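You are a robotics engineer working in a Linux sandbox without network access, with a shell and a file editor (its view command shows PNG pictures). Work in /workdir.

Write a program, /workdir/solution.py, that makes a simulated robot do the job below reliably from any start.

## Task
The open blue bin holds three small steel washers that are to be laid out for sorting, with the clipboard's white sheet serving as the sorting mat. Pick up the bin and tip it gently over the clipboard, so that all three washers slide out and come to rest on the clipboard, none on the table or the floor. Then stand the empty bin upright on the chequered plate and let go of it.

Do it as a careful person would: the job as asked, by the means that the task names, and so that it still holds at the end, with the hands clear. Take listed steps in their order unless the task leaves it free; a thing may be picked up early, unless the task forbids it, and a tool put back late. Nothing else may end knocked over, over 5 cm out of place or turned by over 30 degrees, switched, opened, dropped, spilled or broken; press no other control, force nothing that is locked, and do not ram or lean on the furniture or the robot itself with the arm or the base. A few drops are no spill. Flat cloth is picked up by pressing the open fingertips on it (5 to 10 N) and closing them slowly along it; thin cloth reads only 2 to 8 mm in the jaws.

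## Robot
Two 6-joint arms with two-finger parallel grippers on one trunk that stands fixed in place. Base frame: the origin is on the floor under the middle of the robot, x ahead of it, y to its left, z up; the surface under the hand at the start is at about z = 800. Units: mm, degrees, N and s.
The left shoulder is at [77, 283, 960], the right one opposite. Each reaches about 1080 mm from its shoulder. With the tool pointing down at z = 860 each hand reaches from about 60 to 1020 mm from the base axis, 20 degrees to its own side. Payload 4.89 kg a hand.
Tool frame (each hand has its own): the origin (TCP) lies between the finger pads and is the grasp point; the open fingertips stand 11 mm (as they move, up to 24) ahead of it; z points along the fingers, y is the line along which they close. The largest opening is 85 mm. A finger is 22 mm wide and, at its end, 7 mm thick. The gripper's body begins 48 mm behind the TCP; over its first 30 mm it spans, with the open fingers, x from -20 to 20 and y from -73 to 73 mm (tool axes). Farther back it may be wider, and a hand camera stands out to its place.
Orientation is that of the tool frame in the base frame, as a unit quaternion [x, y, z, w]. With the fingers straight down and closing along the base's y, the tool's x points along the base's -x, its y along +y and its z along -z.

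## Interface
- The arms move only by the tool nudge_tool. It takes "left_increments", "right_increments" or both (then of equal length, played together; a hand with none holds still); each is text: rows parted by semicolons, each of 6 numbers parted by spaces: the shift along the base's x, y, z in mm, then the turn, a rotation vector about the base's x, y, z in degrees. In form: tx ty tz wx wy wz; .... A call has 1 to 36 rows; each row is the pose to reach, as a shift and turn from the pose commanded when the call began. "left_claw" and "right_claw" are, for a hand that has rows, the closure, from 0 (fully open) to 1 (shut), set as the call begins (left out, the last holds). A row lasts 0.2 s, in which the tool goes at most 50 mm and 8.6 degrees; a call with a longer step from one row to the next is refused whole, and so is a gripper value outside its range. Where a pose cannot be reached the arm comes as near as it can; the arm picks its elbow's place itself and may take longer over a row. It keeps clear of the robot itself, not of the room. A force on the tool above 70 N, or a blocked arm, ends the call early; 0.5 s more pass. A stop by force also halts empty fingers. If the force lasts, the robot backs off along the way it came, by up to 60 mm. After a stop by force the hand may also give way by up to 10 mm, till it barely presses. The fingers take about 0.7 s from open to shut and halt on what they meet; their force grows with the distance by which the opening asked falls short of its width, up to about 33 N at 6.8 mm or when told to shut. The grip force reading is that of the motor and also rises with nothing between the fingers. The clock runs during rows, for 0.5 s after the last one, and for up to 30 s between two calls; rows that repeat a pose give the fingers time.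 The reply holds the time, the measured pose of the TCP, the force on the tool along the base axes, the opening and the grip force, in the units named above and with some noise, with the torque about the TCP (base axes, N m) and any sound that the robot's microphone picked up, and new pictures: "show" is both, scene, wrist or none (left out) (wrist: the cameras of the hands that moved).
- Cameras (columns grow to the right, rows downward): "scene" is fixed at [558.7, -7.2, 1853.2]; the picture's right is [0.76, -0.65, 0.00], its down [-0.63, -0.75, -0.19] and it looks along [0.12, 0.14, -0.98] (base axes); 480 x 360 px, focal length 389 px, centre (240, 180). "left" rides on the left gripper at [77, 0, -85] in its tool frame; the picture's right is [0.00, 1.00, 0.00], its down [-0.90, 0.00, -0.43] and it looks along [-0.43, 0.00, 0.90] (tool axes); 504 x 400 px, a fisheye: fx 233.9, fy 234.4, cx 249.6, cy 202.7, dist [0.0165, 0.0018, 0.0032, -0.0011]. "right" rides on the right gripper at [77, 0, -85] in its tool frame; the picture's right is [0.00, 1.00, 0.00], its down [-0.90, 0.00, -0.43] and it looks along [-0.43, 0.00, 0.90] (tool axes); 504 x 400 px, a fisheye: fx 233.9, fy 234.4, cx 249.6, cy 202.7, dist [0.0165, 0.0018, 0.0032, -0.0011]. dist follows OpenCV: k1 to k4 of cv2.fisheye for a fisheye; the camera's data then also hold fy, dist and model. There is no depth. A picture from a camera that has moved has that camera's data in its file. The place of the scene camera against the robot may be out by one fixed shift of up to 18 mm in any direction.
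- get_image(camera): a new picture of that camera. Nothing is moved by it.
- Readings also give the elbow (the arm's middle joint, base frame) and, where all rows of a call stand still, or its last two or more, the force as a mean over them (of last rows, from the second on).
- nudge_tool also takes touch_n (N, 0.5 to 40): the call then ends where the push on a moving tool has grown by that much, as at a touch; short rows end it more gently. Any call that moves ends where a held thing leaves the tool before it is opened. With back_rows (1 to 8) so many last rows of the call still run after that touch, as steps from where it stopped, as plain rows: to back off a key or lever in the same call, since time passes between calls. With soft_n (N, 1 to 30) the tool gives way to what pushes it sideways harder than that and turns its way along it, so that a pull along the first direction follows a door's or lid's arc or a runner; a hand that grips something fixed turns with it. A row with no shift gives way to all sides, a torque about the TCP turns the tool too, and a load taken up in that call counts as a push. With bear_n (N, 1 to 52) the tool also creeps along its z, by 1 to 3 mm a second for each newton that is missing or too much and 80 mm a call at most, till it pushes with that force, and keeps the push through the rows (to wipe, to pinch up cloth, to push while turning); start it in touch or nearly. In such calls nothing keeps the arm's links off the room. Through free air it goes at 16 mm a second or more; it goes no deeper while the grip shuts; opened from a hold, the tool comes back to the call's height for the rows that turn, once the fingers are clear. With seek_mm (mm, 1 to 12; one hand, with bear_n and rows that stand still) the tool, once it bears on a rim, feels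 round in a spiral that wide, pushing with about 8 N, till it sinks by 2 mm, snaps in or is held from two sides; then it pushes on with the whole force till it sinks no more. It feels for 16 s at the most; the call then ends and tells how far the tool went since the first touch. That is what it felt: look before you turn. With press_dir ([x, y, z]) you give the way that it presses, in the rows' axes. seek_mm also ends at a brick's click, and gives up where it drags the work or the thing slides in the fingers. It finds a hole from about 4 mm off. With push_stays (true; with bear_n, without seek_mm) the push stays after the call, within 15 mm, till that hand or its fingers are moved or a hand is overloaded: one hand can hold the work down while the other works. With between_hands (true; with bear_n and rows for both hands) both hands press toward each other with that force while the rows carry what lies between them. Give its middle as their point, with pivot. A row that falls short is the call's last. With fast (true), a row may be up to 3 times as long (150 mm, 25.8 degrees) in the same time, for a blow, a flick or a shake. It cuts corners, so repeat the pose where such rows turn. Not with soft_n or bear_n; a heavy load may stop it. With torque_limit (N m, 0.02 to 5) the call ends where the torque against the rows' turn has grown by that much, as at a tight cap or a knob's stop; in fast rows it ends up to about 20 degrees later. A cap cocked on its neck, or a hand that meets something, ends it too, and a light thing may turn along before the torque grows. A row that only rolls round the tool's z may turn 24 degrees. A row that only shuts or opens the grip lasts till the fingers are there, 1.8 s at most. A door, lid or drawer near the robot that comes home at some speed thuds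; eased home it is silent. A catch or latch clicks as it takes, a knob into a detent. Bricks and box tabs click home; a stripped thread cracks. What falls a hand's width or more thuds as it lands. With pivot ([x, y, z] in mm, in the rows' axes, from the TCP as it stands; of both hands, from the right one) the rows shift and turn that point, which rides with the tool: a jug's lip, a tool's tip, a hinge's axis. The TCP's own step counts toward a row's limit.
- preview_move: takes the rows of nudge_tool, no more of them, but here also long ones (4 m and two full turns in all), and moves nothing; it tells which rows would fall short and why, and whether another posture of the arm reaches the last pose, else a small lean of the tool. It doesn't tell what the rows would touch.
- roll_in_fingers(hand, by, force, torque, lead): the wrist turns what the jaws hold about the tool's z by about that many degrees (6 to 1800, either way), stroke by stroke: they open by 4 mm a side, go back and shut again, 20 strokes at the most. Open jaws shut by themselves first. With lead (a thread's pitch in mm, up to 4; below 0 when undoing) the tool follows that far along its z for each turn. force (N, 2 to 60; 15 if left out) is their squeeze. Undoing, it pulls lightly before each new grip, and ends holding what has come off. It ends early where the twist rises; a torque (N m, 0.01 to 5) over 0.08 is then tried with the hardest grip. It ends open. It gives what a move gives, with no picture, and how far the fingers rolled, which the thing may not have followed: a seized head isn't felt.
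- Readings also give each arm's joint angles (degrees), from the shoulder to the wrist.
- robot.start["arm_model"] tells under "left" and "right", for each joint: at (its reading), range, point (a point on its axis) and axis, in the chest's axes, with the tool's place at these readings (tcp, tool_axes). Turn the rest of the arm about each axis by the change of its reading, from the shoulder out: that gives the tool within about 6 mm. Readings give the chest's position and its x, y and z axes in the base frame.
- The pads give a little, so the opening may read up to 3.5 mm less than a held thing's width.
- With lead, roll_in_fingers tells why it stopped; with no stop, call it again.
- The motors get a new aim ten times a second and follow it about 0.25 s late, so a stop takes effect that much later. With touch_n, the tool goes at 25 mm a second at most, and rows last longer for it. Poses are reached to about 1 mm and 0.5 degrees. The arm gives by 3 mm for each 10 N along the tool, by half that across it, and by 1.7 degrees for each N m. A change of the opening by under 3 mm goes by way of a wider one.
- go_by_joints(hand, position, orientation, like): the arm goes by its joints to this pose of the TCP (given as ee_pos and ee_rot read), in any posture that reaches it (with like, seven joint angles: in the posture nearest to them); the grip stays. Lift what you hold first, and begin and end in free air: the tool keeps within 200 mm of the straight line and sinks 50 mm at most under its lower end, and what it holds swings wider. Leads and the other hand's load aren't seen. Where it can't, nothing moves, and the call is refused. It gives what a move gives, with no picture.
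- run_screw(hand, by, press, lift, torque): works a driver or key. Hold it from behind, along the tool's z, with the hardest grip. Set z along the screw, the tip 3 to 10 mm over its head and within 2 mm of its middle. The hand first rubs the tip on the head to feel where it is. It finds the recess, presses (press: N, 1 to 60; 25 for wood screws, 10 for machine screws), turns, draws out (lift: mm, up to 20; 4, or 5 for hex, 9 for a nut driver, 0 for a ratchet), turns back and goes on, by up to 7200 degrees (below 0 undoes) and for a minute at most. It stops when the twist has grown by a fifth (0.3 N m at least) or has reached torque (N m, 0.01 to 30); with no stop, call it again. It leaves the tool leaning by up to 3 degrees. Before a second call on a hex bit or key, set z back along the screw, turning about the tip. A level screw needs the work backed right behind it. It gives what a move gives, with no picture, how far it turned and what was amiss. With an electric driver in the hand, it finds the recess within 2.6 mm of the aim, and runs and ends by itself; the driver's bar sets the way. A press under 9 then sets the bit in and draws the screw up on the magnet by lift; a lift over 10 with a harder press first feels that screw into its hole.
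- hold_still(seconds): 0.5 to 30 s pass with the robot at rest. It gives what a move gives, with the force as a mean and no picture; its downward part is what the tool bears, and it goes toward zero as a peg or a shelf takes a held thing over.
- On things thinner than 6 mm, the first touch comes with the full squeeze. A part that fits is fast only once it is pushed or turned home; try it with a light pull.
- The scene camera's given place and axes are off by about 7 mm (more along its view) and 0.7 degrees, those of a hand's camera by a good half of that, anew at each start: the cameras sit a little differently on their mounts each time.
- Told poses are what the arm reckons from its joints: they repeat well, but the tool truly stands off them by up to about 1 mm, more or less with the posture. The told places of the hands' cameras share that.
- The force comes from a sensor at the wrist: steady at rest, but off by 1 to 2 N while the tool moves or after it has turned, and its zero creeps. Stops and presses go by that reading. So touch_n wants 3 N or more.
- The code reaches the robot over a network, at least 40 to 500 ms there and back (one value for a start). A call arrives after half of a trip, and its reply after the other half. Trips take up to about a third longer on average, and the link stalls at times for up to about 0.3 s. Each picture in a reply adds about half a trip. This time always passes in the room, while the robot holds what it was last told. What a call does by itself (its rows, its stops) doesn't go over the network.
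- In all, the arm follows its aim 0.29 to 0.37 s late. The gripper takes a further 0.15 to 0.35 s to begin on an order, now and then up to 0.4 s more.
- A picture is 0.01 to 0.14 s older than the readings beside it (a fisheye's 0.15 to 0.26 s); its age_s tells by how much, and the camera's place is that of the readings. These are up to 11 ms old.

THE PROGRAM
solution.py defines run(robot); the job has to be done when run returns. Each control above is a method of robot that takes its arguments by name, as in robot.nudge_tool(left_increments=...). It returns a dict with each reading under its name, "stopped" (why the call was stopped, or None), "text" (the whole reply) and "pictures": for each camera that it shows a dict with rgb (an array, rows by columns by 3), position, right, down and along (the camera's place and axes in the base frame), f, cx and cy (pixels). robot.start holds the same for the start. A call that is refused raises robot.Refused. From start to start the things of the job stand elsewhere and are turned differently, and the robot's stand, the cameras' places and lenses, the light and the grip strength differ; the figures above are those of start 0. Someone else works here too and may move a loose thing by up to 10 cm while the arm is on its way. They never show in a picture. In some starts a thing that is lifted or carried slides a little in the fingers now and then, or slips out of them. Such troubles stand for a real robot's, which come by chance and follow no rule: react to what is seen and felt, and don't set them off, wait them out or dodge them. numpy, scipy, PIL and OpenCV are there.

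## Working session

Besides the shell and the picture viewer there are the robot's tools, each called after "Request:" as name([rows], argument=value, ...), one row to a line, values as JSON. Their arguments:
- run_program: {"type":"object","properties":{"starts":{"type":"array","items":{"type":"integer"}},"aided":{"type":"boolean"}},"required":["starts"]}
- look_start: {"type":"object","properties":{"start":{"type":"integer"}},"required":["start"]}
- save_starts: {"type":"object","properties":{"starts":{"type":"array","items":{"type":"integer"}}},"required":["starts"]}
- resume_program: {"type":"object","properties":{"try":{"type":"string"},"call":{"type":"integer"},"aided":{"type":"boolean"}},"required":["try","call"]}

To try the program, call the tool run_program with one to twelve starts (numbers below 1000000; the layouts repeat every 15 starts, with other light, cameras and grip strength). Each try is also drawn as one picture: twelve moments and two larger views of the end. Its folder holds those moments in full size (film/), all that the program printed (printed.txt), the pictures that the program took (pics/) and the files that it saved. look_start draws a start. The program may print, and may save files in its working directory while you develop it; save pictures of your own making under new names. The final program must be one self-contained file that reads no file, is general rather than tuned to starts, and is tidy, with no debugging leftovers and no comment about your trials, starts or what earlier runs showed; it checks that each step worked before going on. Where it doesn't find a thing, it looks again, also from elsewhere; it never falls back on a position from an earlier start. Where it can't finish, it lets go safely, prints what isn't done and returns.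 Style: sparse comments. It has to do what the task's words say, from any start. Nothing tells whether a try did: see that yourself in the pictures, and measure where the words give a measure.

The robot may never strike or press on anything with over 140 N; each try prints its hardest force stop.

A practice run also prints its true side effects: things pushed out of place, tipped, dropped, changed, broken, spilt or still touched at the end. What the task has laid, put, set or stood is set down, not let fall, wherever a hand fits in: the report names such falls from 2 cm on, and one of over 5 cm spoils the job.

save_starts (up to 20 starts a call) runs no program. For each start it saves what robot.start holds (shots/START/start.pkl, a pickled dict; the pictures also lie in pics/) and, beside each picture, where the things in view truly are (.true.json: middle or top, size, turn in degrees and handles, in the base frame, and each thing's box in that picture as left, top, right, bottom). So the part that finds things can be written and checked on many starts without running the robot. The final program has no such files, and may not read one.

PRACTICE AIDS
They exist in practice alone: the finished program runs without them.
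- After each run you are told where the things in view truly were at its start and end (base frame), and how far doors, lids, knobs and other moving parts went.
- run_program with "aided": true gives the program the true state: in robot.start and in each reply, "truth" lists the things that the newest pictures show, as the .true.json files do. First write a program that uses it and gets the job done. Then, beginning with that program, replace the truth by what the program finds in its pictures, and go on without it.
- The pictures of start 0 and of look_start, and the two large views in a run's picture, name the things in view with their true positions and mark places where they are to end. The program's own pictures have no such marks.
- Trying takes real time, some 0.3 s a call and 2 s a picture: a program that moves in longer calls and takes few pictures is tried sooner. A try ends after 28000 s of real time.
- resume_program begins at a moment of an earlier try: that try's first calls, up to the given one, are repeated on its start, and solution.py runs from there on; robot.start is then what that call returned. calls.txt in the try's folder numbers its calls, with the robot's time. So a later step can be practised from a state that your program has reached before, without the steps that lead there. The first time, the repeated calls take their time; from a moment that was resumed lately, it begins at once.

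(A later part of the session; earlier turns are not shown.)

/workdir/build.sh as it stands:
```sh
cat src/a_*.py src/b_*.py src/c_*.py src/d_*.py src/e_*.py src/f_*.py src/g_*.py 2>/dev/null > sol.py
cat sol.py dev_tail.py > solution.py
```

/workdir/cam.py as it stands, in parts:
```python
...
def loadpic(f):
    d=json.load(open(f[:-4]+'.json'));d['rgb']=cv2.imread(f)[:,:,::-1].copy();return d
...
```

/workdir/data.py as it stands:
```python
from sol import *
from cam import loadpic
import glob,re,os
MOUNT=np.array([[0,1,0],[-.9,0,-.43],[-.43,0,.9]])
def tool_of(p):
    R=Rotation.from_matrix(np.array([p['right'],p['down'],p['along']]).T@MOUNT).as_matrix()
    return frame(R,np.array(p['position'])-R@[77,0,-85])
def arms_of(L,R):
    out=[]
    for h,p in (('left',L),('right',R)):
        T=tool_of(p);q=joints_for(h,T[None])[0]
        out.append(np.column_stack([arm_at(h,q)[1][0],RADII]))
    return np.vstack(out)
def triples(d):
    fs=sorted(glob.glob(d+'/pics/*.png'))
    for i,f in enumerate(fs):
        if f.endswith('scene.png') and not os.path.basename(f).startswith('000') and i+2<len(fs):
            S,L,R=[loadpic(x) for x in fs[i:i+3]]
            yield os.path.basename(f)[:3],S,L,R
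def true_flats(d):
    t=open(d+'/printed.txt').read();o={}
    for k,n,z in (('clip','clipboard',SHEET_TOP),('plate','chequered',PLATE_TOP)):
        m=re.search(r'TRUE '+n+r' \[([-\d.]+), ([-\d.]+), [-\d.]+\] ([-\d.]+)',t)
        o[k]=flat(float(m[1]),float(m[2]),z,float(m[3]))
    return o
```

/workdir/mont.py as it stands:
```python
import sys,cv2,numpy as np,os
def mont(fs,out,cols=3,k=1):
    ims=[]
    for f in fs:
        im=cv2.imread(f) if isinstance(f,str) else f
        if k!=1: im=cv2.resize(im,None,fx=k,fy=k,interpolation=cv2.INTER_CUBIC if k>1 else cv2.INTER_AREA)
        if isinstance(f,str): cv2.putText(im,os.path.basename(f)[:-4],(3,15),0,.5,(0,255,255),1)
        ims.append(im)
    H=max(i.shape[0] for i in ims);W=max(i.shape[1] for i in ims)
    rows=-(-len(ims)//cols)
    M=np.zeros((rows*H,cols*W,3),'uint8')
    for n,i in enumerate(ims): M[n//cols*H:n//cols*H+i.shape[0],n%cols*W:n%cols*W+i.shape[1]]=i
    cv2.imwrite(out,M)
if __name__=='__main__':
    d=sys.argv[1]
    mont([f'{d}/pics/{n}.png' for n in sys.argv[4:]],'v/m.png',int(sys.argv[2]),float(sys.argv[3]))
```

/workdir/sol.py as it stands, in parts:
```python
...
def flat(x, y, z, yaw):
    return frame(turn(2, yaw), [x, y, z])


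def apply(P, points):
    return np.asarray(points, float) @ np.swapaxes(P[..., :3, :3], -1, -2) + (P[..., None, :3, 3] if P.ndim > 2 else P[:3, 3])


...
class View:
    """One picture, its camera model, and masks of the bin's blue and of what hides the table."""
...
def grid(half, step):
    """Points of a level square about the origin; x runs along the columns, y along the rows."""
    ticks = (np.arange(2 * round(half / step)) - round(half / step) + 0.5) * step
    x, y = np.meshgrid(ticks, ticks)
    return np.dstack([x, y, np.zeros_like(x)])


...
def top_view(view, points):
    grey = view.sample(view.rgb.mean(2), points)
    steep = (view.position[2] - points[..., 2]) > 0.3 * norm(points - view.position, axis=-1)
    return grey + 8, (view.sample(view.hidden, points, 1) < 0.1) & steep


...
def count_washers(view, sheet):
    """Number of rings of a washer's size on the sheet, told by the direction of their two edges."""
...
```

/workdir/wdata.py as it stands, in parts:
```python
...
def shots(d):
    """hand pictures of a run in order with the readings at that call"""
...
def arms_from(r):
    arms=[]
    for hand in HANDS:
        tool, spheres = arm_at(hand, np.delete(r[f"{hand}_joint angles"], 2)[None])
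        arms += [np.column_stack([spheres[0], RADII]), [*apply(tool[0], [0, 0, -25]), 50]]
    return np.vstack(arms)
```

```bash
cd /workdir && cat src/g_job.py
```

```text
class Unfinished(Exception):
    """The job cannot go on."""


class Regrasp(Exception):
    """The hand is empty; the bin has to be looked for and picked up anew."""


CAMERAS = ("scene", *HANDS)
AJAR = 0.4
BRINK, EMPTYING = 76, 114  # tilts at which the front wall still holds the washers back, and lets them go
SURE = 0.25  # score of a flat thing that is seen beyond doubt


class Job:
    def __init__(self, robot):
        self.robot, self.state = robot, robot.start
        self.bin = self.sheet = self.plate = self.post = self.home = self.tipped_yaw = None
        self.planner = self.grip = self.first_grip = self.gripper = None
        self.camera_shift = {hand: np.zeros(3) for hand in HANDS}
        self.poured = self.placed = False
        self.washers = 0

    # Motion

    def tool(self, hand=None):
        hand = hand or self.planner.hand
        return frame(Rotation.from_quat(self.state[f"{hand}_ee_rot"]).as_matrix(), self.state[f"{hand}_ee_pos"])

    def holding(self):
        return 1.0 < self.state[f"{self.planner.hand}_finger_gap"] < 12

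    def follow(self, poses, hand=None, mm=35.0, degrees=6.0, claw=None, **guards):
        """Move through the poses; returns why the move ended early, or None."""
        hand = hand or self.planner.hand
        path = [self.tool(hand)]
        for pose in poses:
            path.extend(line(path[-1], pose, mm, degrees))
        path = path[1:]
        while path:
            start, rows = self.tool(hand), []
            while path and len(rows) < 36 and norm(rotvec(start, path[0])) < 172:
                goal = path.pop(0)
                rows.append(" ".join(f"{v:.2f}" for v in (*goal[:3, 3] - start[:3, 3], *rotvec(start, goal))))
            order = {f"{hand}_increments": "; ".join(rows), **({} if claw is None else {f"{hand}_claw": claw})}
            try:
                self.state = self.robot.nudge_tool(**order, **guards)
            except self.robot.Refused as refusal:
                return f"refused: {refusal}"
            if self.state["stopped"]:
                return self.state["stopped"]
            distance, angle = apart(self.tool(hand), goal)
            if distance > 10 or angle > 5:
                return "fell short"
        return None

    def set_claw(self, closure):
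        self.follow([self.tool()] * 4, claw=closure)

    def travel(self, planner, goal, claw=None):
        """Take an empty hand to a pose through free air; while no way is clear, draw it up and in."""
        for spare in (2, 1, 0):
            start = self.tool(planner.hand)
            cost, path = planner.free_move(start, goal, self.bin)
            trace("travel", planner.hand, cost)
            if cost < IMPOSSIBLE or not spare:
                return self.follow(path, planner.hand, 45, 8, claw)
            self.follow([shift(*40 * planner.inward(start) + [0, 0, 60]) @ start], planner.hand, claw=claw)

    def park(self, hand):
        goal = arm_at(hand, PARKED[None])[0][0]
        known = [pose for pose in (self.bin, self.sheet, self.plate, goal) if pose is not None]
        for _ in range(3):
            if apart(self.tool(hand), goal)[0] < 15 or not self.travel(Planner(hand, self.post, known), goal):
                return
        raise Unfinished(f"the {hand} hand could not be moved out of the way")

    # Seeing

    def view(self, camera, picture):
        arms = []
        for hand in HANDS:
            tool, spheres = arm_at(hand, np.delete(self.state[f"{hand}_joint angles"], 2)[None])
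            arms += [np.column_stack([spheres[0], RADII]), [*apply(tool[0], [0, 0, -25]), 50]]
        if camera in HANDS:
            picture = {**picture, "position": picture["position"] + self.tool(camera)[:3, :3] @ self.camera_shift[camera]}
        in_hand = self.grip is not None and camera == self.planner.hand
        return View(picture, np.vstack(arms), self.gripper if in_hand else None)

    def look(self, camera):
        return self.view(camera, self.robot.get_image(camera=camera)["pictures"][camera])

    def look_around(self):
        return [self.look(camera) for camera in CAMERAS]

    def survey(self, views):
        """Find what is missing; where something stays unseen, look again from elsewhere."""
        for outlook in (None, (15, 620, 330), (-25, 700, 230), "last"):
            if self.bin is None:
                pose, quality = find_bin(views, self.tipped_yaw)
                trace("find bin", quality, pose)
                self.bin = pose if quality > 0.45 else None
            for name, kind in FLATS.items():
                if getattr(self, name) is None:
                    score, pose = find_flat(kind, views)
                    trace("find", name, score, pose)
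                    setattr(self, name, pose if score > SURE else None)
            if self.post is None:
                self.post = find_post(views)
            missing = [name for name in ("bin", *FLATS) if getattr(self, name) is None]
            if not missing:
                return
            if outlook == "last":
                raise Unfinished("could not find the " + " or the ".join(missing))
            for hand in HANDS:
                if outlook is None:
                    self.park(hand)
                else:
                    yaw, x, y = np.multiply(outlook, [OUTWARD[hand], 1, OUTWARD[hand]])
                    self.follow([frame(turn(2, yaw) @ turn(1, -20) @ DOWN, [x, y, 1230])], hand)
            views = self.look_around()

    def track(self, name, views):
        """Update the pose of the sheet or the plate, or forget it if in doubt; returns how far it has moved."""
        kind, old = FLATS[name], getattr(self, name)
        if old is None:
            return np.inf
        stayed, pose = refine_flat(kind, views, old, 12)
        moved, elsewhere = find_flat(kind, views, old[:2, 3], 112)
        if moved > stayed + 0.12:
            pose = elsewhere if moved > SURE else None
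        elif stayed < SURE:
            pose = old if stayed > -0.2 else None
        setattr(self, name, pose)
        trace("track", name, stayed, moved, pose)
        return np.inf if pose is None else moved_by(old, pose, kind.period)

    def refit_bin(self):
        """Refit the resting bin from the hand's camera; returns how far it was from where it was thought to be."""
        old = self.bin
        outline = Outline(self.look(self.planner.hand), apply(old, BIN_MIDDLE), 300)
        pose, quality = fit_bin([outline], old, STANDING if tilt_of(old) < 45 else ON_END, BIN_MIDDLE)
        trace("refit", quality, pose)
        if quality < 0.45:
            self.bin = None
            return np.inf
        self.bin = pose
        return moved_by(old, pose)

    def held(self):
        return self.tool() @ inv(self.grip)

    def check_hold(self, view):
        """Measure anew how the bin sits in the fingers."""
        expected, pivot = self.held(), self.grip[:3, 3]
        outlines = [Outline(view, apply(expected, BIN_MIDDLE), 400)]
        pose, quality = fit_bin(outlines, expected, IN_FINGERS, pivot)
        if quality < 0.6:
            for angle in (-40, -20, 20, 40):
                R = turn(1, angle)
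                retry = fit_bin(outlines, expected @ frame(R, pivot - R @ pivot), IN_FINGERS, pivot)
                pose, quality = max((pose, quality), retry, key=lambda fit: fit[1])
        if quality > 0.4:
            self.grip = inv(pose) @ self.tool()
        trace("hold", quality, self.held(), self.grip)
        if quality < 0.6 or apart(pose, expected)[0] > 20:
            self.carry([self.held()])  # reads the fingers afresh

    def over_home(self):
        return norm((self.held() - self.home)[:2, 3]) < 30

    def slid(self, mm, degrees):
        return self.grip[2, 3] - self.first_grip[2, 3] > mm or apart(self.grip, self.first_grip)[1] > degrees

    def poor_hold(self):
        """Whether the bin had better be gripped anew; sooner where it can be set down at once."""
        return self.slid(13, 10) if self.over_home() else not self.poured and self.slid(24, 20)

    def inspect(self, name):
        """Check the hold, and return how far the sheet or the plate has moved."""
        views = self.look_around()
        self.check_hold(views[CAMERAS.index(self.planner.hand)])
        distance = self.track(name, views)
        if distance == np.inf:
            self.start_over()
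        return distance

    # Handling the bin

    def pick_up(self):
        planner, grip = choose_grasp(self.bin, self.sheet, self.plate, self.post, self.poured)
        if planner is None:
            raise Unfinished("no grasp of the bin is within reach")
        self.planner, self.placed = planner, False
        trace("grasp", planner.hand, grip, self.bin, self.sheet, self.plate, self.post)
        self.park(other(planner.hand))
        if self.travel(planner, planner.hover(self.bin, grip), AJAR):
            raise Regrasp
        off = self.refit_bin()
        if off > 30:
            raise Regrasp
        path = [planner.hover(self.bin, grip), self.bin @ shift(z=16) @ grip, self.bin @ shift(z=-22) @ grip]
        if off > 8:
            self.follow(path[:1], mm=20)
        touched = self.follow(path[1:], mm=5, touch_n=4)
        short = (inv(self.bin) @ self.tool())[2, 3] - grip[2, 3]
        trace("down", bool(touched), short, self.tool()[2, 3])
        if short > 22 or self.refit_bin() > 12:
            self.follow(path[:1])
            raise Regrasp

        self.set_claw(1.0)
        view, tool = self.look(planner.hand), self.tool()
        seen, quality = fit_bin([Outline(view, apply(self.bin, BIN_MIDDLE), 400)], self.bin, IN_FINGERS, grip[:3, 3])
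        trace("closed", quality, seen, inv(seen) @ tool, self.state["left_finger_gap"])
        if quality < 0.45 or not self.holding():
            self.set_claw(AJAR)
            self.follow(path[:1])
            self.bin = None
            raise Regrasp
        # The fingers and the palm tell where the wall and the rim are, and so how far the camera is off.
        self.grip = inv(seen) @ tool
        self.grip[1, 3] = grip[1, 3]
        if touched:
            self.grip[2, 3] = grip[2, 3]
        self.camera_shift[planner.hand] += (inv(self.grip) @ inv(seen) @ tool)[:3, 3]
        self.first_grip, self.gripper, self.bin = self.grip, view.gripper, None
        if self.home is None:
            self.home = self.held()

    def carry(self, bins, mm=45.0, degrees=8.0, **guards):
        """Move the held bin through the poses; if it falls, get clear of it."""
        stopped = self.follow(np.asarray(bins) @ self.grip, mm=mm, degrees=degrees, **guards)
        if stopped:
            trace("stopped", stopped[:100])
        if not self.holding():
            self.bin, self.grip = self.held(), None
            self.tipped_yaw = yaw_of(self.bin)
            self.follow([shift(*70 * self.bin[:3, 2] + [0, 0, 30]) @ self.tool()], mm=15)
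            self.park(self.planner.hand)
            self.bin = None
            raise Regrasp
        return stopped

    def level(self):
        """Bring the bin level at carrying height, unless it is there; returns that pose."""
        path = levelling(self.held())
        distance, angle = apart(self.held(), path[-1])
        if distance > 8 or angle > 5:
            self.carry(path, mm=15)
        return path[-1]

    def lower(self, surface):
        """Lower the bin, level, till it touches a surface at about that height; returns whether it did."""
        for _ in range(2):
            pose, lowest = levelling(self.held())[-1], apply(self.held(), BIN_CORNERS)[:, 2].min()
            path = [shift(z=height - CARRY) @ pose for height in (min(lowest, CARRY), surface - 12)]
            touched = self.carry(path, mm=4, degrees=2, touch_n=4)
            trace("lowered", bool(touched), self.held())
            if not touched or self.held()[2, 3] < surface + 12:
                break
        return bool(touched)

    def release(self):
        self.bin, grip, self.grip = self.held(), self.grip, None
        self.set_claw(AJAR)
        self.follow([self.planner.hover(self.bin, grip)], mm=15)

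    def set_aside(self):
        """Stand the bin where it first stood and let go."""
        if tilt_of(self.held()) > 20:
            self.level()
        if not self.over_home():
            pose = self.level()
            options = [self.planner.carry(self.grip, pose, flat(*self.home[:2, 3], CARRY, yaw_of(end)))
                       for end in (pose, self.home)]
            cost, bins = min(options, key=lambda option: option[0])
            if cost < IMPOSSIBLE:
                self.carry(bins)
                self.check_hold(self.look(self.planner.hand))
        self.lower(TABLE)
        self.release()

    def start_over(self):
        self.set_aside()
        raise Regrasp

    # Steps of the job

    def bring_to_sheet(self):
        """Carry the bin to where the pour begins; returns the pour's direction and lag."""
        self.level()
        self.inspect("sheet")
        for _ in range(3):
            if self.poor_hold():
                break
            places = self.planner.standing_places(self.grip, self.plate)
            cost, bins, way = self.planner.to_sheet(self.grip, self.level(), self.sheet, places)
            trace("to sheet", cost, way)
            if bins is None:
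                break
            stopped = self.carry(bins)
            if self.inspect("sheet") < 20 and not stopped and not self.poor_hold():
                return way
        self.start_over()

    def tip(self, way, first, last, step, lift=0.0, dwell=0, **guards):
        tilts = [*np.linspace(first, last, 2 + int(abs(last - first) / step))[1:], *[last] * dwell]
        return self.carry(shift(z=lift) @ pouring(self.sheet, *way, tilts), mm=30, **guards)

    def steepest(self, way, first, wanted):
        """The steepest tilt, up to the wanted one, that the arm can give the bin as it is now held."""
        for last in range(wanted, first, -1):
            bins = pouring(self.sheet, *way, np.linspace(first, last, 9))
            if self.planner.cost(bins @ self.grip, bins) < IMPOSSIBLE:
                return last
        return first

    def pour(self):
        """One try at tipping the washers out; it is broken off if the sheet moves or the hold grows poor."""
        way = self.bring_to_sheet()
        for first, last in ((0, 40), (40, BRINK)):
            stopped = self.tip(way, first, last, 4, touch_n=8)
            if self.inspect("sheet") > 20 or stopped:
                return
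            if self.slid(32, 25) or self.steepest(way, last, EMPTYING) < EMPTYING:
                self.start_over()
        for wanted in (119, 125):
            self.tip(way, BRINK, self.steepest(way, BRINK, wanted), 2, dwell=4, touch_n=8)
            self.check_hold(self.look(self.planner.hand))
            reached = tilt_of(self.held())
            self.tip(way, reached, BRINK, 5, lift=12)
            view = self.look(self.planner.hand)
            self.check_hold(view)
            self.washers = count_washers(view, self.sheet)
            trace("washers", self.washers, reached)
            self.poured = self.poured or self.washers >= 3 or reached >= EMPTYING
            if self.washers >= 3:
                break
        self.tip(way, BRINK, 0, 7)

    def put_on_plate(self):
        self.level()
        self.inspect("plate")
        for _ in range(3):
            if self.poor_hold():
                break
            places = self.planner.standing_places(self.grip, self.plate)
            cost, bins, pose = self.planner.to_plate(self.grip, self.level(), places)
            trace("to plate", cost, pose)
            if bins is None:
                break
            stopped = self.carry(bins)
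            if self.inspect("plate") > 20 or stopped:
                continue
            if not self.lower(PLATE_TOP):
                self.plate = None
                break
            self.release()
            return
        self.start_over()

    def recount(self):
        """Look for the washers once more, from above."""
        cost, pose = self.planner.overlook(self.tool(), self.sheet, self.bin)
        if cost < IMPOSSIBLE and not self.travel(self.planner, pose):
            views = self.look_around()
            if self.track("sheet", views) < np.inf:
                self.washers = count_washers(views[CAMERAS.index(self.planner.hand)], self.sheet)

    def check_result(self):
        """Take the hand away and see whether the bin stands on the plate."""
        rested = self.bin
        if self.refit_bin() == np.inf:
            self.bin = rested
        if self.washers < 3:
            self.recount()
        self.park(self.planner.hand)
        views = self.look_around()
        self.track("plate", views)
        pose, quality = fit_bin([Outline(view, apply(self.bin, BIN_MIDDLE)) for view in views], self.bin, STANDING, BIN_MIDDLE)
        trace("last fit", quality, moved_by(self.bin, pose))
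        if quality < 0.45 or moved_by(self.bin, pose) > 55:
            self.bin = None
        self.survey(views)
        off = np.abs(apply(inv(self.plate), self.bin[:3, 3]))
        trace("result", self.washers, off, self.bin)
        self.placed = tilt_of(self.bin) < 4 and (off[:2] < PLATE - 30).all()

    def do(self):
        views = [self.view(camera, self.state["pictures"][camera]) for camera in CAMERAS]
        for _ in range(10):
            self.survey(views)
            try:
                self.pick_up()
                for _ in range(3):
                    if not self.poured:
                        self.pour()
                if not self.poured:
                    self.start_over()
                self.put_on_plate()
                self.check_result()
                if self.placed:
                    return
            except Regrasp:
                trace("regrasp")
            views = self.look_around()
            for name in FLATS:
                self.track(name, views)
        raise Unfinished("too many tries failed")

    def let_go(self):
        try:
            if self.grip is not None:
                self.set_aside()
            if self.planner is not None:
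                self.park(self.planner.hand)
        except (Regrasp, Unfinished):
            pass


def run(robot):
    job = Job(robot)
    try:
        job.do()
    except Unfinished as reason:
        job.let_go()
        print(f"Stopped: {reason}.")
    if not job.poured:
        print("Not done: the washers have not been tipped onto the clipboard.")
    elif job.washers < 3:
        print(f"Not confirmed: only {job.washers} of 3 washers were seen on the clipboard.")
    if not job.placed:
        print("Not done: the bin does not stand on the plate.")
```

```bash
cd /workdir && cat dev_hooks.py hook.py dev_tail.py summ.py
```

```text
_H = {"name": None, "arg": None, "used": 0}
_do = Job.do
def _hook_do(self):
    b = [t for t in self.state["truth"] if "parts bin" in t["name"]][0]["centre"]
    key = min(HOOKS, key=lambda k: np.hypot(k[0] - b[0], k[1] - b[1]))
    _H["name"], _H["arg"] = HOOKS[key]
    _out("HOOK", HOOKS[key])
    _do(self)
Job.do = _hook_do
def _is(name):
    if _H["name"] == name and not _H["used"]:
        _H["used"] = 1
        return True
def _nudge(P, a):
    return flat(P[0, 3] + a[0], P[1, 3] + a[1], P[2, 3], yaw_of(P) + a[2])
_claw = Job.set_claw
def _hook_claw(self, c):
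    if c == 1.0 and _is("shallow"):
        self.follow([shift(z=_H["arg"]) @ self.tool()], mm=5)
        _claw(self, c)
        _H["undo"] = True
        return
    _claw(self, c)
Job.set_claw = _hook_claw
_pick = Job.pick_up
def _hook_pick(self):
    if _is("bin"): self.bin = _nudge(self.bin, _H["arg"])
    _pick(self)
    if _H.pop("undo", None):
        d = np.array([0, 0, _H["arg"]])
        self.grip = shift(*d) @ self.grip; self.first_grip = self.grip
        self.camera_shift[self.planner.hand] += self.grip[:3, :3].T @ d
        self.home = self.held()
Job.pick_up = _hook_pick
_inspect = Job.inspect
def _hook_inspect(self, name):
    r = _inspect(self, name)
    if _is(name): setattr(self, name, _nudge(getattr(self, name), _H["arg"]))
    return r
Job.inspect = _hook_inspect
def _drop(self):
    _out("DROP NOW")
    self.follow([self.tool()] * 5, claw=0.4)
    self.carry([self.held()])
_tip = Job.tip
def _hook_tip(self, way, first, last, step, **k):
    if _H["name"] == "droptilt" and first < _H["arg"] <= last and _is("droptilt"):
        _tip(self, way, first, _H["arg"], step, **k); _drop(self)
    return _tip(self, way, first, last, step, **k)
Job.tip = _hook_tip
_carry = Job.carry
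def _hook_carry(self, bins, **k):
    if _H["name"] == "dropcarry" and len(bins) > 6 and not k and self.poured == _H["arg"][0] and _is("dropcarry"):
        _carry(self, bins[:int(len(bins) * _H["arg"][1])]); _drop(self)
    return _carry(self, bins, **k)
Job.carry = _hook_carry
_find_flat = find_flat
def find_flat(kind, views, centre=(750, 0), radius=650):
    r = _find_flat(kind, views, centre, radius)
    if _H["name"] == "blind" and radius == 650 and kind is Plate and _H["used"] < _H["arg"]:
        _H["used"] += 1
        _out("BLIND", r[0])
        return 0, r[1]
    return r
_count = count_washers
def count_washers(view, sheet):
    n = _count(view, sheet)
    if _H["name"] == "count" and _H["used"] < 2:
        _H["used"] += 1
        _out("COUNT really", n)
        return 2
    return n
import sys,os
from cam import truth
H=eval(sys.argv[1])
os.system('sh build.sh')
d={tuple(truth(k%15)['bin']['centre'][:2]):v for k,v in H.items()}
assert len(d)==len(H)
open('solution.py','a').write('\nHOOKS = %r\n'%d+open('dev_hooks.py').read())
print(list(H))


_JOB = []
_init = Job.__init__
def _new_init(self, robot):
    _init(self, robot); _JOB.append(self)
Job.__init__ = _new_init
def _fmt(a):
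    if isinstance(a, np.ndarray) and a.shape == (4, 4):
        if tilt_of(a) < 0.01: return "<%.0f %.0f y%.0f>" % (*a[:2, 3], yaw_of(a))
        return "<%.0f %.0f %.1f y%.1f t%.1f r%.1f>" % (*a[:3, 3], yaw_of(a), tilt_of(a), np.degrees(np.arcsin(a[2, 1])))
    if isinstance(a, (float, np.floating)): return "%.2f" % a
    if isinstance(a, np.ndarray): return str(a.round(1).tolist())
    if isinstance(a, (tuple, list)): return "(" + " ".join(_fmt(x) for x in a) + ")"
    return str(a)
_LAST = {}
_LOG = []
def _out(*a):
    with open("trace.txt", "a") as f: print(*a, file=f)
def trace(*a):
    st = _JOB[-1].state
    _out("%5.1f #%d" % (st["time"], _JOB[-1].robot.n), *[_fmt(x) for x in a])
def _watch(st):
    for t in st.get("truth") or []:
        if "size" not in t or t["name"] == "washer": continue
        key = (t["centre"], t["yaw"], t["tilt"])
        old = _LAST.get(t["name"])
        if "yellow" in t["name"]: continue
        if old is None or np.abs(np.subtract(old[0], key[0])).max() > 1.5 or abs(old[1] - key[1]) > 1.5 or abs(old[2] - key[2]) > 1.5:
            _LAST[t["name"]] = key
            _out("           TRUE", t["name"][:9], *key)
class _Spy:
    def __init__(self, robot): self._r = robot; self.n = 0
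    def __getattr__(self, name):
        f = getattr(self._r, name)
        if not callable(f) or name == "Refused": return f
        def g(**k):
            self.n += 1
            r = f(**k); _watch(r)
            _LOG.append((self.n, name, k, {a: b for a, b in r.items() if a not in ("pictures", "text")}))
            return r
        return g
_run = run
def run(robot):
    import pickle
    try:
        _run(_Spy(robot))
    finally:
        pickle.dump(_LOG, open("log.pkl", "wb"))

import sys,re,glob
for d in sorted(glob.glob('runs/%s_*'%sys.argv[1]),key=lambda d:int(d.split('start')[1])):
    L=open(d+'/trace.txt').read().splitlines();o=[]
    last=None
    for l in L:
        w=l.split()
        if len(w)>2 and w[2]=='down': o.append('down %s %s z%s'%(w[3][0],w[4],w[5]))
        if len(w)>2 and w[2]=='hold':
            m=re.findall(r'<([-\d]+) ([-\d]+) ([-\d.]+) y([-\d.]+) t([-\d.]+)',l)
            g=[float(x) for x in m[-1]];t=float(m[0][4]) if len(m)>1 else 0
            if last and (abs(g[2]-last[2])>4 or abs(g[0]-last[0])>5 or abs(g[4]-last[4])>3): o.append('[t%.0f x%+.0f z%+.0f r%+.0f]'%(t,g[0]-last[0],g[2]-last[2],g[4]-last[4]))
            if float(w[3])<.7:o.append('q'+w[3])
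            last=g
        if len(w)>2 and w[2]=='closed': 
            g=[float(x) for x in re.findall(r'<([-\d]+) ([-\d]+) ([-\d.]+) y([-\d.]+) t([-\d.]+)',l)[-1]];last=None
            if float(w[3])<.7:o.append('closedq'+w[3])
        if 'regrasp' in l: o.append('REGRASP@'+w[0])
        if 'left the tool' in l: o.append('OUT')
        if 'fell short' in l: o.append('SHORT')
        if 'refused' in l: o.append('REFUSED')
        if len(w)>2 and w[2]=='washers' : o.append('w%s/%.0f'%(w[3],float(w[4])))
        if len(w)>2 and w[2]=='result' : o.append('W%s'%(w[3]))
        if len(w)>2 and w[2]=='track' and w[-1]=='None': o.append('LOST-'+w[3])
        if len(w)>2 and w[2]=='lowered': o.append('low '+w[3][0]+' '+w[6])
    for n in ('clipboard','chequered'):
        k=[l for l in L if 'TRUE '+n in l]
        if len(k)>1: o.append('MOVED-'+n)
    print(d[5:],' '.join(o))
```

```bash
cd /workdir && cat t_plan.py t_top.py; cat runs/017_start43/trace.txt | tail -30; ls runs | tail -20; nproc
```

```text
from sol import *
from cam import start,truth
import lib,time,sys
np.set_printoptions(precision=0,suppress=True,linewidth=200)
for st in range(15):
    s=start(st);t=truth(st)
    A=np.array([[0,0,0,1.]])
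    V=[View(s['pictures'][c],A) for c in ['scene','left','right']]
    post=find_post(V)
    B=flat(*t['bin']['centre'][:2],800,t['bin']['yaw']-90);S=flat(*t['clip']['centre'][:2],SHEET_TOP,t['clip']['yaw']);Pl=flat(*t['plate']['centre'][:2],820,t['plate']['yaw'])
    t0=time.time();pl,G=choose_grasp(B,S,Pl,post,False);t1=time.time()-t0
    if pl is None: print(st,'none');continue
    places=pl.standing_places(G,Pl)
    c,bins,(yaw,lag)=pl.to_sheet(G,shift(z=CARRY-TABLE)@B,S,places)
    c2,b2,pose=pl.to_plate(G,bins[-1],places)
    pb=pouring(S,yaw,lag,np.arange(0,121,10));q,r=joints_for(pl.hand,pb@G)
    c0=pl.free_move(lib.pose(s,pl.hand),pl.hover(B,G),B)[0]
    print(st,pl.hand,G[:2,3],round(180-tilt_of(G)),'lag',norm(lag).round(),'in %.1f cost %.1f pour %.1f yaw %.0f | place %.1f yaw %.0f askew %.0f off %.0f'%(c0,c,pl.cost(pb@G,pb),wrap(yaw),c2,yaw_of(pose),wrap(yaw_of(pose)-yaw_of(Pl),180),apart(pose,Pl)[0]),q.min(0),q.max(0),'reach %.0f'%r.min(),'%.1fs'%t1)
from sol import *
from cam import start,truth
from mont import mont
import sys
ims=[]
for st in range(15):
    s=start(st);t=truth(st)
    A=np.array([[0,0,0,1.]])
    V=[View(s['pictures'][c],A) for c in ['scene','left','right']]
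    post=find_post(V)
    B=flat(*t['bin']['centre'][:2],800,t['bin']['yaw']-90);S=flat(*t['clip']['centre'][:2],SHEET_TOP,t['clip']['yaw']);Pl=flat(*t['plate']['centre'][:2],820,t['plate']['yaw'])
    pl,G=choose_grasp(B,S,Pl,post,False)
    places=pl.standing_places(G,Pl)
    c,bins,(yaw,lag)=pl.to_sheet(G,shift(z=CARRY-TABLE)@B,S,places)
    c2,b2,pose=pl.to_plate(G,bins[-1],places)
    K=3.2;cx,cy=720,40
    P=grid(150*K,K)+[cx,cy,800]
    im=np.dstack([V[0].sample(V[0].rgb[...,i],P) for i in (2,1,0)]).astype('uint8').copy()
    px=lambda p:(np.asarray(p)[...,:2]-[cx,cy])/K+150
    for path,col in ((bins,(0,255,0)),(b2,(255,0,255))): cv2.polylines(im,[px(path[:,:2,3]).astype(np.int32)],False,col,1)
    for tl,col in ((45,(0,0,255)),(76,(0,160,255))):
        Q=pouring(S,yaw,lag,[tl])[0];e=apply(Q,[112,0,0]);d=turn(2,yaw)[:,0]
        F=flat(*(e-112*d)[:2],800,yaw) if tl==45 else flat(*(e+62*d)[:2],800,yaw)
        hl=112 if tl==45 else 62
        cv2.polylines(im,[px(apply(F,[[hl,71,0],[hl,-71,0],[-hl,-71,0],[-hl,71,0]])).astype(np.int32)],True,col,1)
        cv2.circle(im,tuple(px(F[:2,3]).astype(int).tolist()),2,col,-1)
    im=np.ascontiguousarray(im[::-1]);cv2.putText(im,'%d y%.0f %s l%.0f'%(st,wrap(yaw),G[:2,3].round(),180-tilt_of(G)),(3,12),0,.4,(0,255,255),1);ims.append(im)
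mont(ims,'v/m.png',5)
 41.0 #25 track sheet 0.28 0.28 <582 96 y1>
           TRUE parts bin [590.0, 107.0, 954.0] 167.0 119
 49.0 #27 hold 0.91 <574 50 976.3 y76.3 t118.8 r-0.3> <-17 -75 99.9 y-179.7 t143.1 r-1.4>
           TRUE parts bin [570.0, 23.0, 985.0] 167.0 76
 52.0 #29 hold 1.00 <555 -34 961.7 y76.5 t76.1 r0.2> <-17 -75 100.4 y179.9 t143.1 r-1.4>
COUNT really 3
 52.0 #29 washers 2 118.84
           TRUE parts bin [592.0, 112.0, 952.0] 167.0 123
 59.7 #31 hold 0.94 <577 57 978.6 y76.2 t122.7 r-0.2> <-17 -74 100.0 y-179.8 t143.2 r-1.3>
           TRUE parts bin [570.0, 24.0, 984.0] 167.0 76
 62.9 #33 hold 1.00 <554 -33 961.3 y76.5 t75.8 r0.3> <-16 -74 100.2 y180.0 t143.3 r-1.4>
COUNT really 3
 62.9 #33 washers 2 122.73
           TRUE parts bin [576.0, 46.0, 922.0] 165.0 2
 66.5 #37 hold 1.00 <577 57 860.9 y76.1 t2.2 r0.0> <-18 -74 102.3 y179.6 t146.1 r-1.5>
 66.5 #37 track plate 0.84 0.96 <898 168 y19>
 66.5 #37 to plate 0.38 <898 168 y19>
           TRUE parts bin [890.0, 165.0, 920.0] 109.0 1
 71.6 #41 hold 1.00 <897 166 858.1 y19.3 t0.3 r-0.3> <-16 -72 105.7 y179.5 t146.2 r-1.5>
 71.6 #41 track plate 0.08 0.09 <898 168 y19>
           TRUE parts bin [890.0, 164.0, 883.0] 109.0 0
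 76.3 #42 stopped stopped in row 13 (left hand): the force on the tool changed by as much as was asked; the commanded 
 76.3 #42 lowered True <897 167 820.7 y19.5 t0.7 r0.5>
 80.4 #45 refit 1.00 <897 168 820.5 y19.2 t0.6 r0.6>
 80.4 #45 travel left 0.10
 87.7 #49 track sheet 0.65 0.65 <578 96 y0>
 87.7 #49 travel left 0.00
 93.0 #53 track plate 0.04 0.04 <898 168 y19>
 93.0 #53 last fit 0.99 16.59
 93.0 #53 result 2 [1.3, 0.0, 0.5] <897 168 820.5 y19.2 t0.6 r0.6>
015_start20
015_start21
015_start22
015_start23
015_start24
015_start26
015_start27
016_start25
017_start30
017_start31
017_start32
017_start33
017_start34
017_start35
017_start36
017_start37
017_start38
017_start39
017_start43
017_start44
2
```

```bash
cd /workdir && ls runs/017_start43/pics | tail -12; cat runs/017_start43/calls.txt | tail -10; cat wdata.py; cat t_wash.py
```

```text
056_scene.json
056_scene.png
057_left.json
057_left.png
058_right.json
058_right.png
061_scene.json
061_scene.png
062_left.json
062_left.png
063_right.json
063_right.png
44 80.4 s nudge_tool
45 80.6 s get_image
46 87.7 s nudge_tool
47 87.9 s get_image
48 88.3 s get_image
49 88.6 s get_image
50 93.0 s nudge_tool
51 93.2 s get_image
52 93.6 s get_image
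53 93.9 s get_image
from sol import *
from cam import loadpic
from data import *
import pickle,glob,os,re
def shots(d):
    """hand pictures of a run in order with the readings at that call"""
    L=pickle.load(open(d+'/log.pkl','rb'))
    fs=[f for f in sorted(glob.glob(d+'/pics/*.png')) if not os.path.basename(f).startswith('000')]
    calls=[];last={}
    for n,name,k,r in L:
        last={**last,**r}
        if name=='get_image': calls.append((n,k,last))
    assert len(fs)==len(calls),(d,len(fs),len(calls))
    return [(n,k['camera'],f,r) for (n,k,r),f in zip(calls,fs)]
def marks(d,word):
    return [(int(l.split()[1][1:]),l) for l in open(d+'/trace.txt') if len(l.split())>2 and l.split()[2]==word]
def hand_of(d,n):
    return [l.split()[3] for m,l in marks(d,'grasp') if m<=n][-1]
def arms_from(r):
    arms=[]
    for hand in HANDS:
        tool, spheres = arm_at(hand, np.delete(r[f"{hand}_joint angles"], 2)[None])
        arms += [np.column_stack([spheres[0], RADII]), [*apply(tool[0], [0, 0, -25]), 50]]
    return np.vstack(arms)
from wdata import *
from mont import mont
import sys
def rings(view, sheet):
    local = grid(160, 1.0)
    points = apply(sheet, local.reshape(-1,3) + [0,0,2]).reshape(local.shape)
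    grey, seen = top_view(view, points)
    gy, gx = np.gradient(np.log(cv2.GaussianBlur(grey, (0, 0), SIG)))
    g = gx + 1j * gy
    field = g * g / (np.abs(g) ** 2 + EPS ** 2) * seen
    k = grid(16.5, 1.0) if 0 else np.dstack(np.meshgrid(np.arange(-16,17),np.arange(-16,17)))
    r = np.hypot(k[...,0],k[...,1]); radial = (k[...,0]+1j*k[...,1])**2/np.maximum(r,1)**2
    sc=[]
    for radius in (RO,RI):
        w = np.exp(-((r-radius)/WID)**2/2); w/=w.sum()
        sc.append(cv2.filter2D(field.real,-1,w*radial.real)+cv2.filter2D(field.imag,-1,w*radial.imag))
    score = np.minimum(*sc)*MIX+(1-MIX)*(sc[0]+sc[1])/2
    score*= within(local,-SHEET[0],SHEET[0],-SHEET[1],SHEET[1])
    pk=np.argwhere((score==cv2.dilate(score,disc(NMS)))&(score>0.05))
    pk=sorted(pk,key=lambda p:-score[tuple(p)])[:6]
    return grey,score,pk,sc
SIG,EPS,RO,RI,WID,MIX,NMS=0.8,0.01,12,6.5,1.0,0.5,6
def sheet_at(d,n):
    l=[l for m,l in marks(d,'track')+marks(d,'find') if m<=n and ' sheet ' in l]
    l.sort(key=lambda s:float(s.split()[0]))
    m=re.findall(r'<([-\d]+) ([-\d]+) y([-\d]+)>',l[-1])[-1]
    return flat(float(m[0]),float(m[1]),SHEET_TOP,float(m[2]))
def dataset(pat):
    out=[]
    for d in sorted(glob.glob(pat)):
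        S=shots(d);ws=marks(d,'washers')
        if not ws: continue
        n=ws[0][0];h=hand_of(d,n)
        i=[k for k,s in enumerate(S) if s[0]==n][0]
        mine=[k for k,s in enumerate(S) if s[1]==h]
        j=mine.index(i)
        sel=[('back',i),('neg',mine[j-2]),('neg',mine[j-3]),('neg',mine[j-5])]
        fin=[m for m,l in marks(d,'track') if m>n and ' sheet ' in l]
        if fin: sel.append(('final',[k for k in mine if S[k][0]<=fin[-1]][-1]))
        for kind,k in sel:
            out.append((d[-2:],kind,View(loadpic(S[k][2]),arms_from(S[k][3])),sheet_at(d,S[k][0])))
    return out
if __name__=='__main__':
    D=dataset(sys.argv[1]);ims=[]
    for name,kind,v,sh in D:
        grey,score,pk,sc=rings(v,sh)
        print(name,kind,[round(float(score[tuple(p)]),2) for p in pk])
        if kind!='neg':
            im=cv2.cvtColor(np.clip(grey,0,255).astype('uint8'),cv2.COLOR_GRAY2BGR)
            im=cv2.resize(im,None,fx=2,fy=2,interpolation=cv2.INTER_CUBIC)
            for p in pk[:4]: cv2.putText(im,'%d'%(100*score[tuple(p)]),(2*int(p[1])-8,2*int(p[0])+4),0,.4,(0,0,255),1)
            c=np.mean(pk[:3],0).astype(int)*2; c=np.clip(c,120,520)
            ims.append(im[c[0]-120:c[0]+120,c[1]-120:c[1]+120])
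    mont(ims,'v/m.png',6)
```

```bash
cd /workdir && cat > t_re.py <<'E'
from wdata import *
from mont import mont
import sys
d=sys.argv[1];n=int(sys.argv[2])
S=shots(d)
ims=[]
for m,cam,f,r in S:
    if m==n:
        v=View(loadpic(f),arms_from(r))
        sh=flat(*map(float,sys.argv[3].split()))
        ims.append(cv2.resize(cv2.imread(f),None,fx=1.6,fy=1.6,interpolation=cv2.INTER_CUBIC))
        local = grid(160, 1.0)
        points = apply(sh, (local + [0, 0, 2]).reshape(-1, 3)).reshape(local.shape)
        g=top_view(v,points)[0]
        ims.append(cv2.cvtColor(cv2.resize(np.clip(g,0,255).astype('uint8'),None,fx=2,fy=2,interpolation=cv2.INTER_CUBIC),cv2.COLOR_GRAY2BGR))
        print(count_washers(v,sh),v.position)
cv2.imwrite('v/m.png',np.hstack(ims))
E
python3 t_re.py runs/017_start43 48 "578 96 805 0"
```

```text
2 [ 579.    97.9 1078.6]
```

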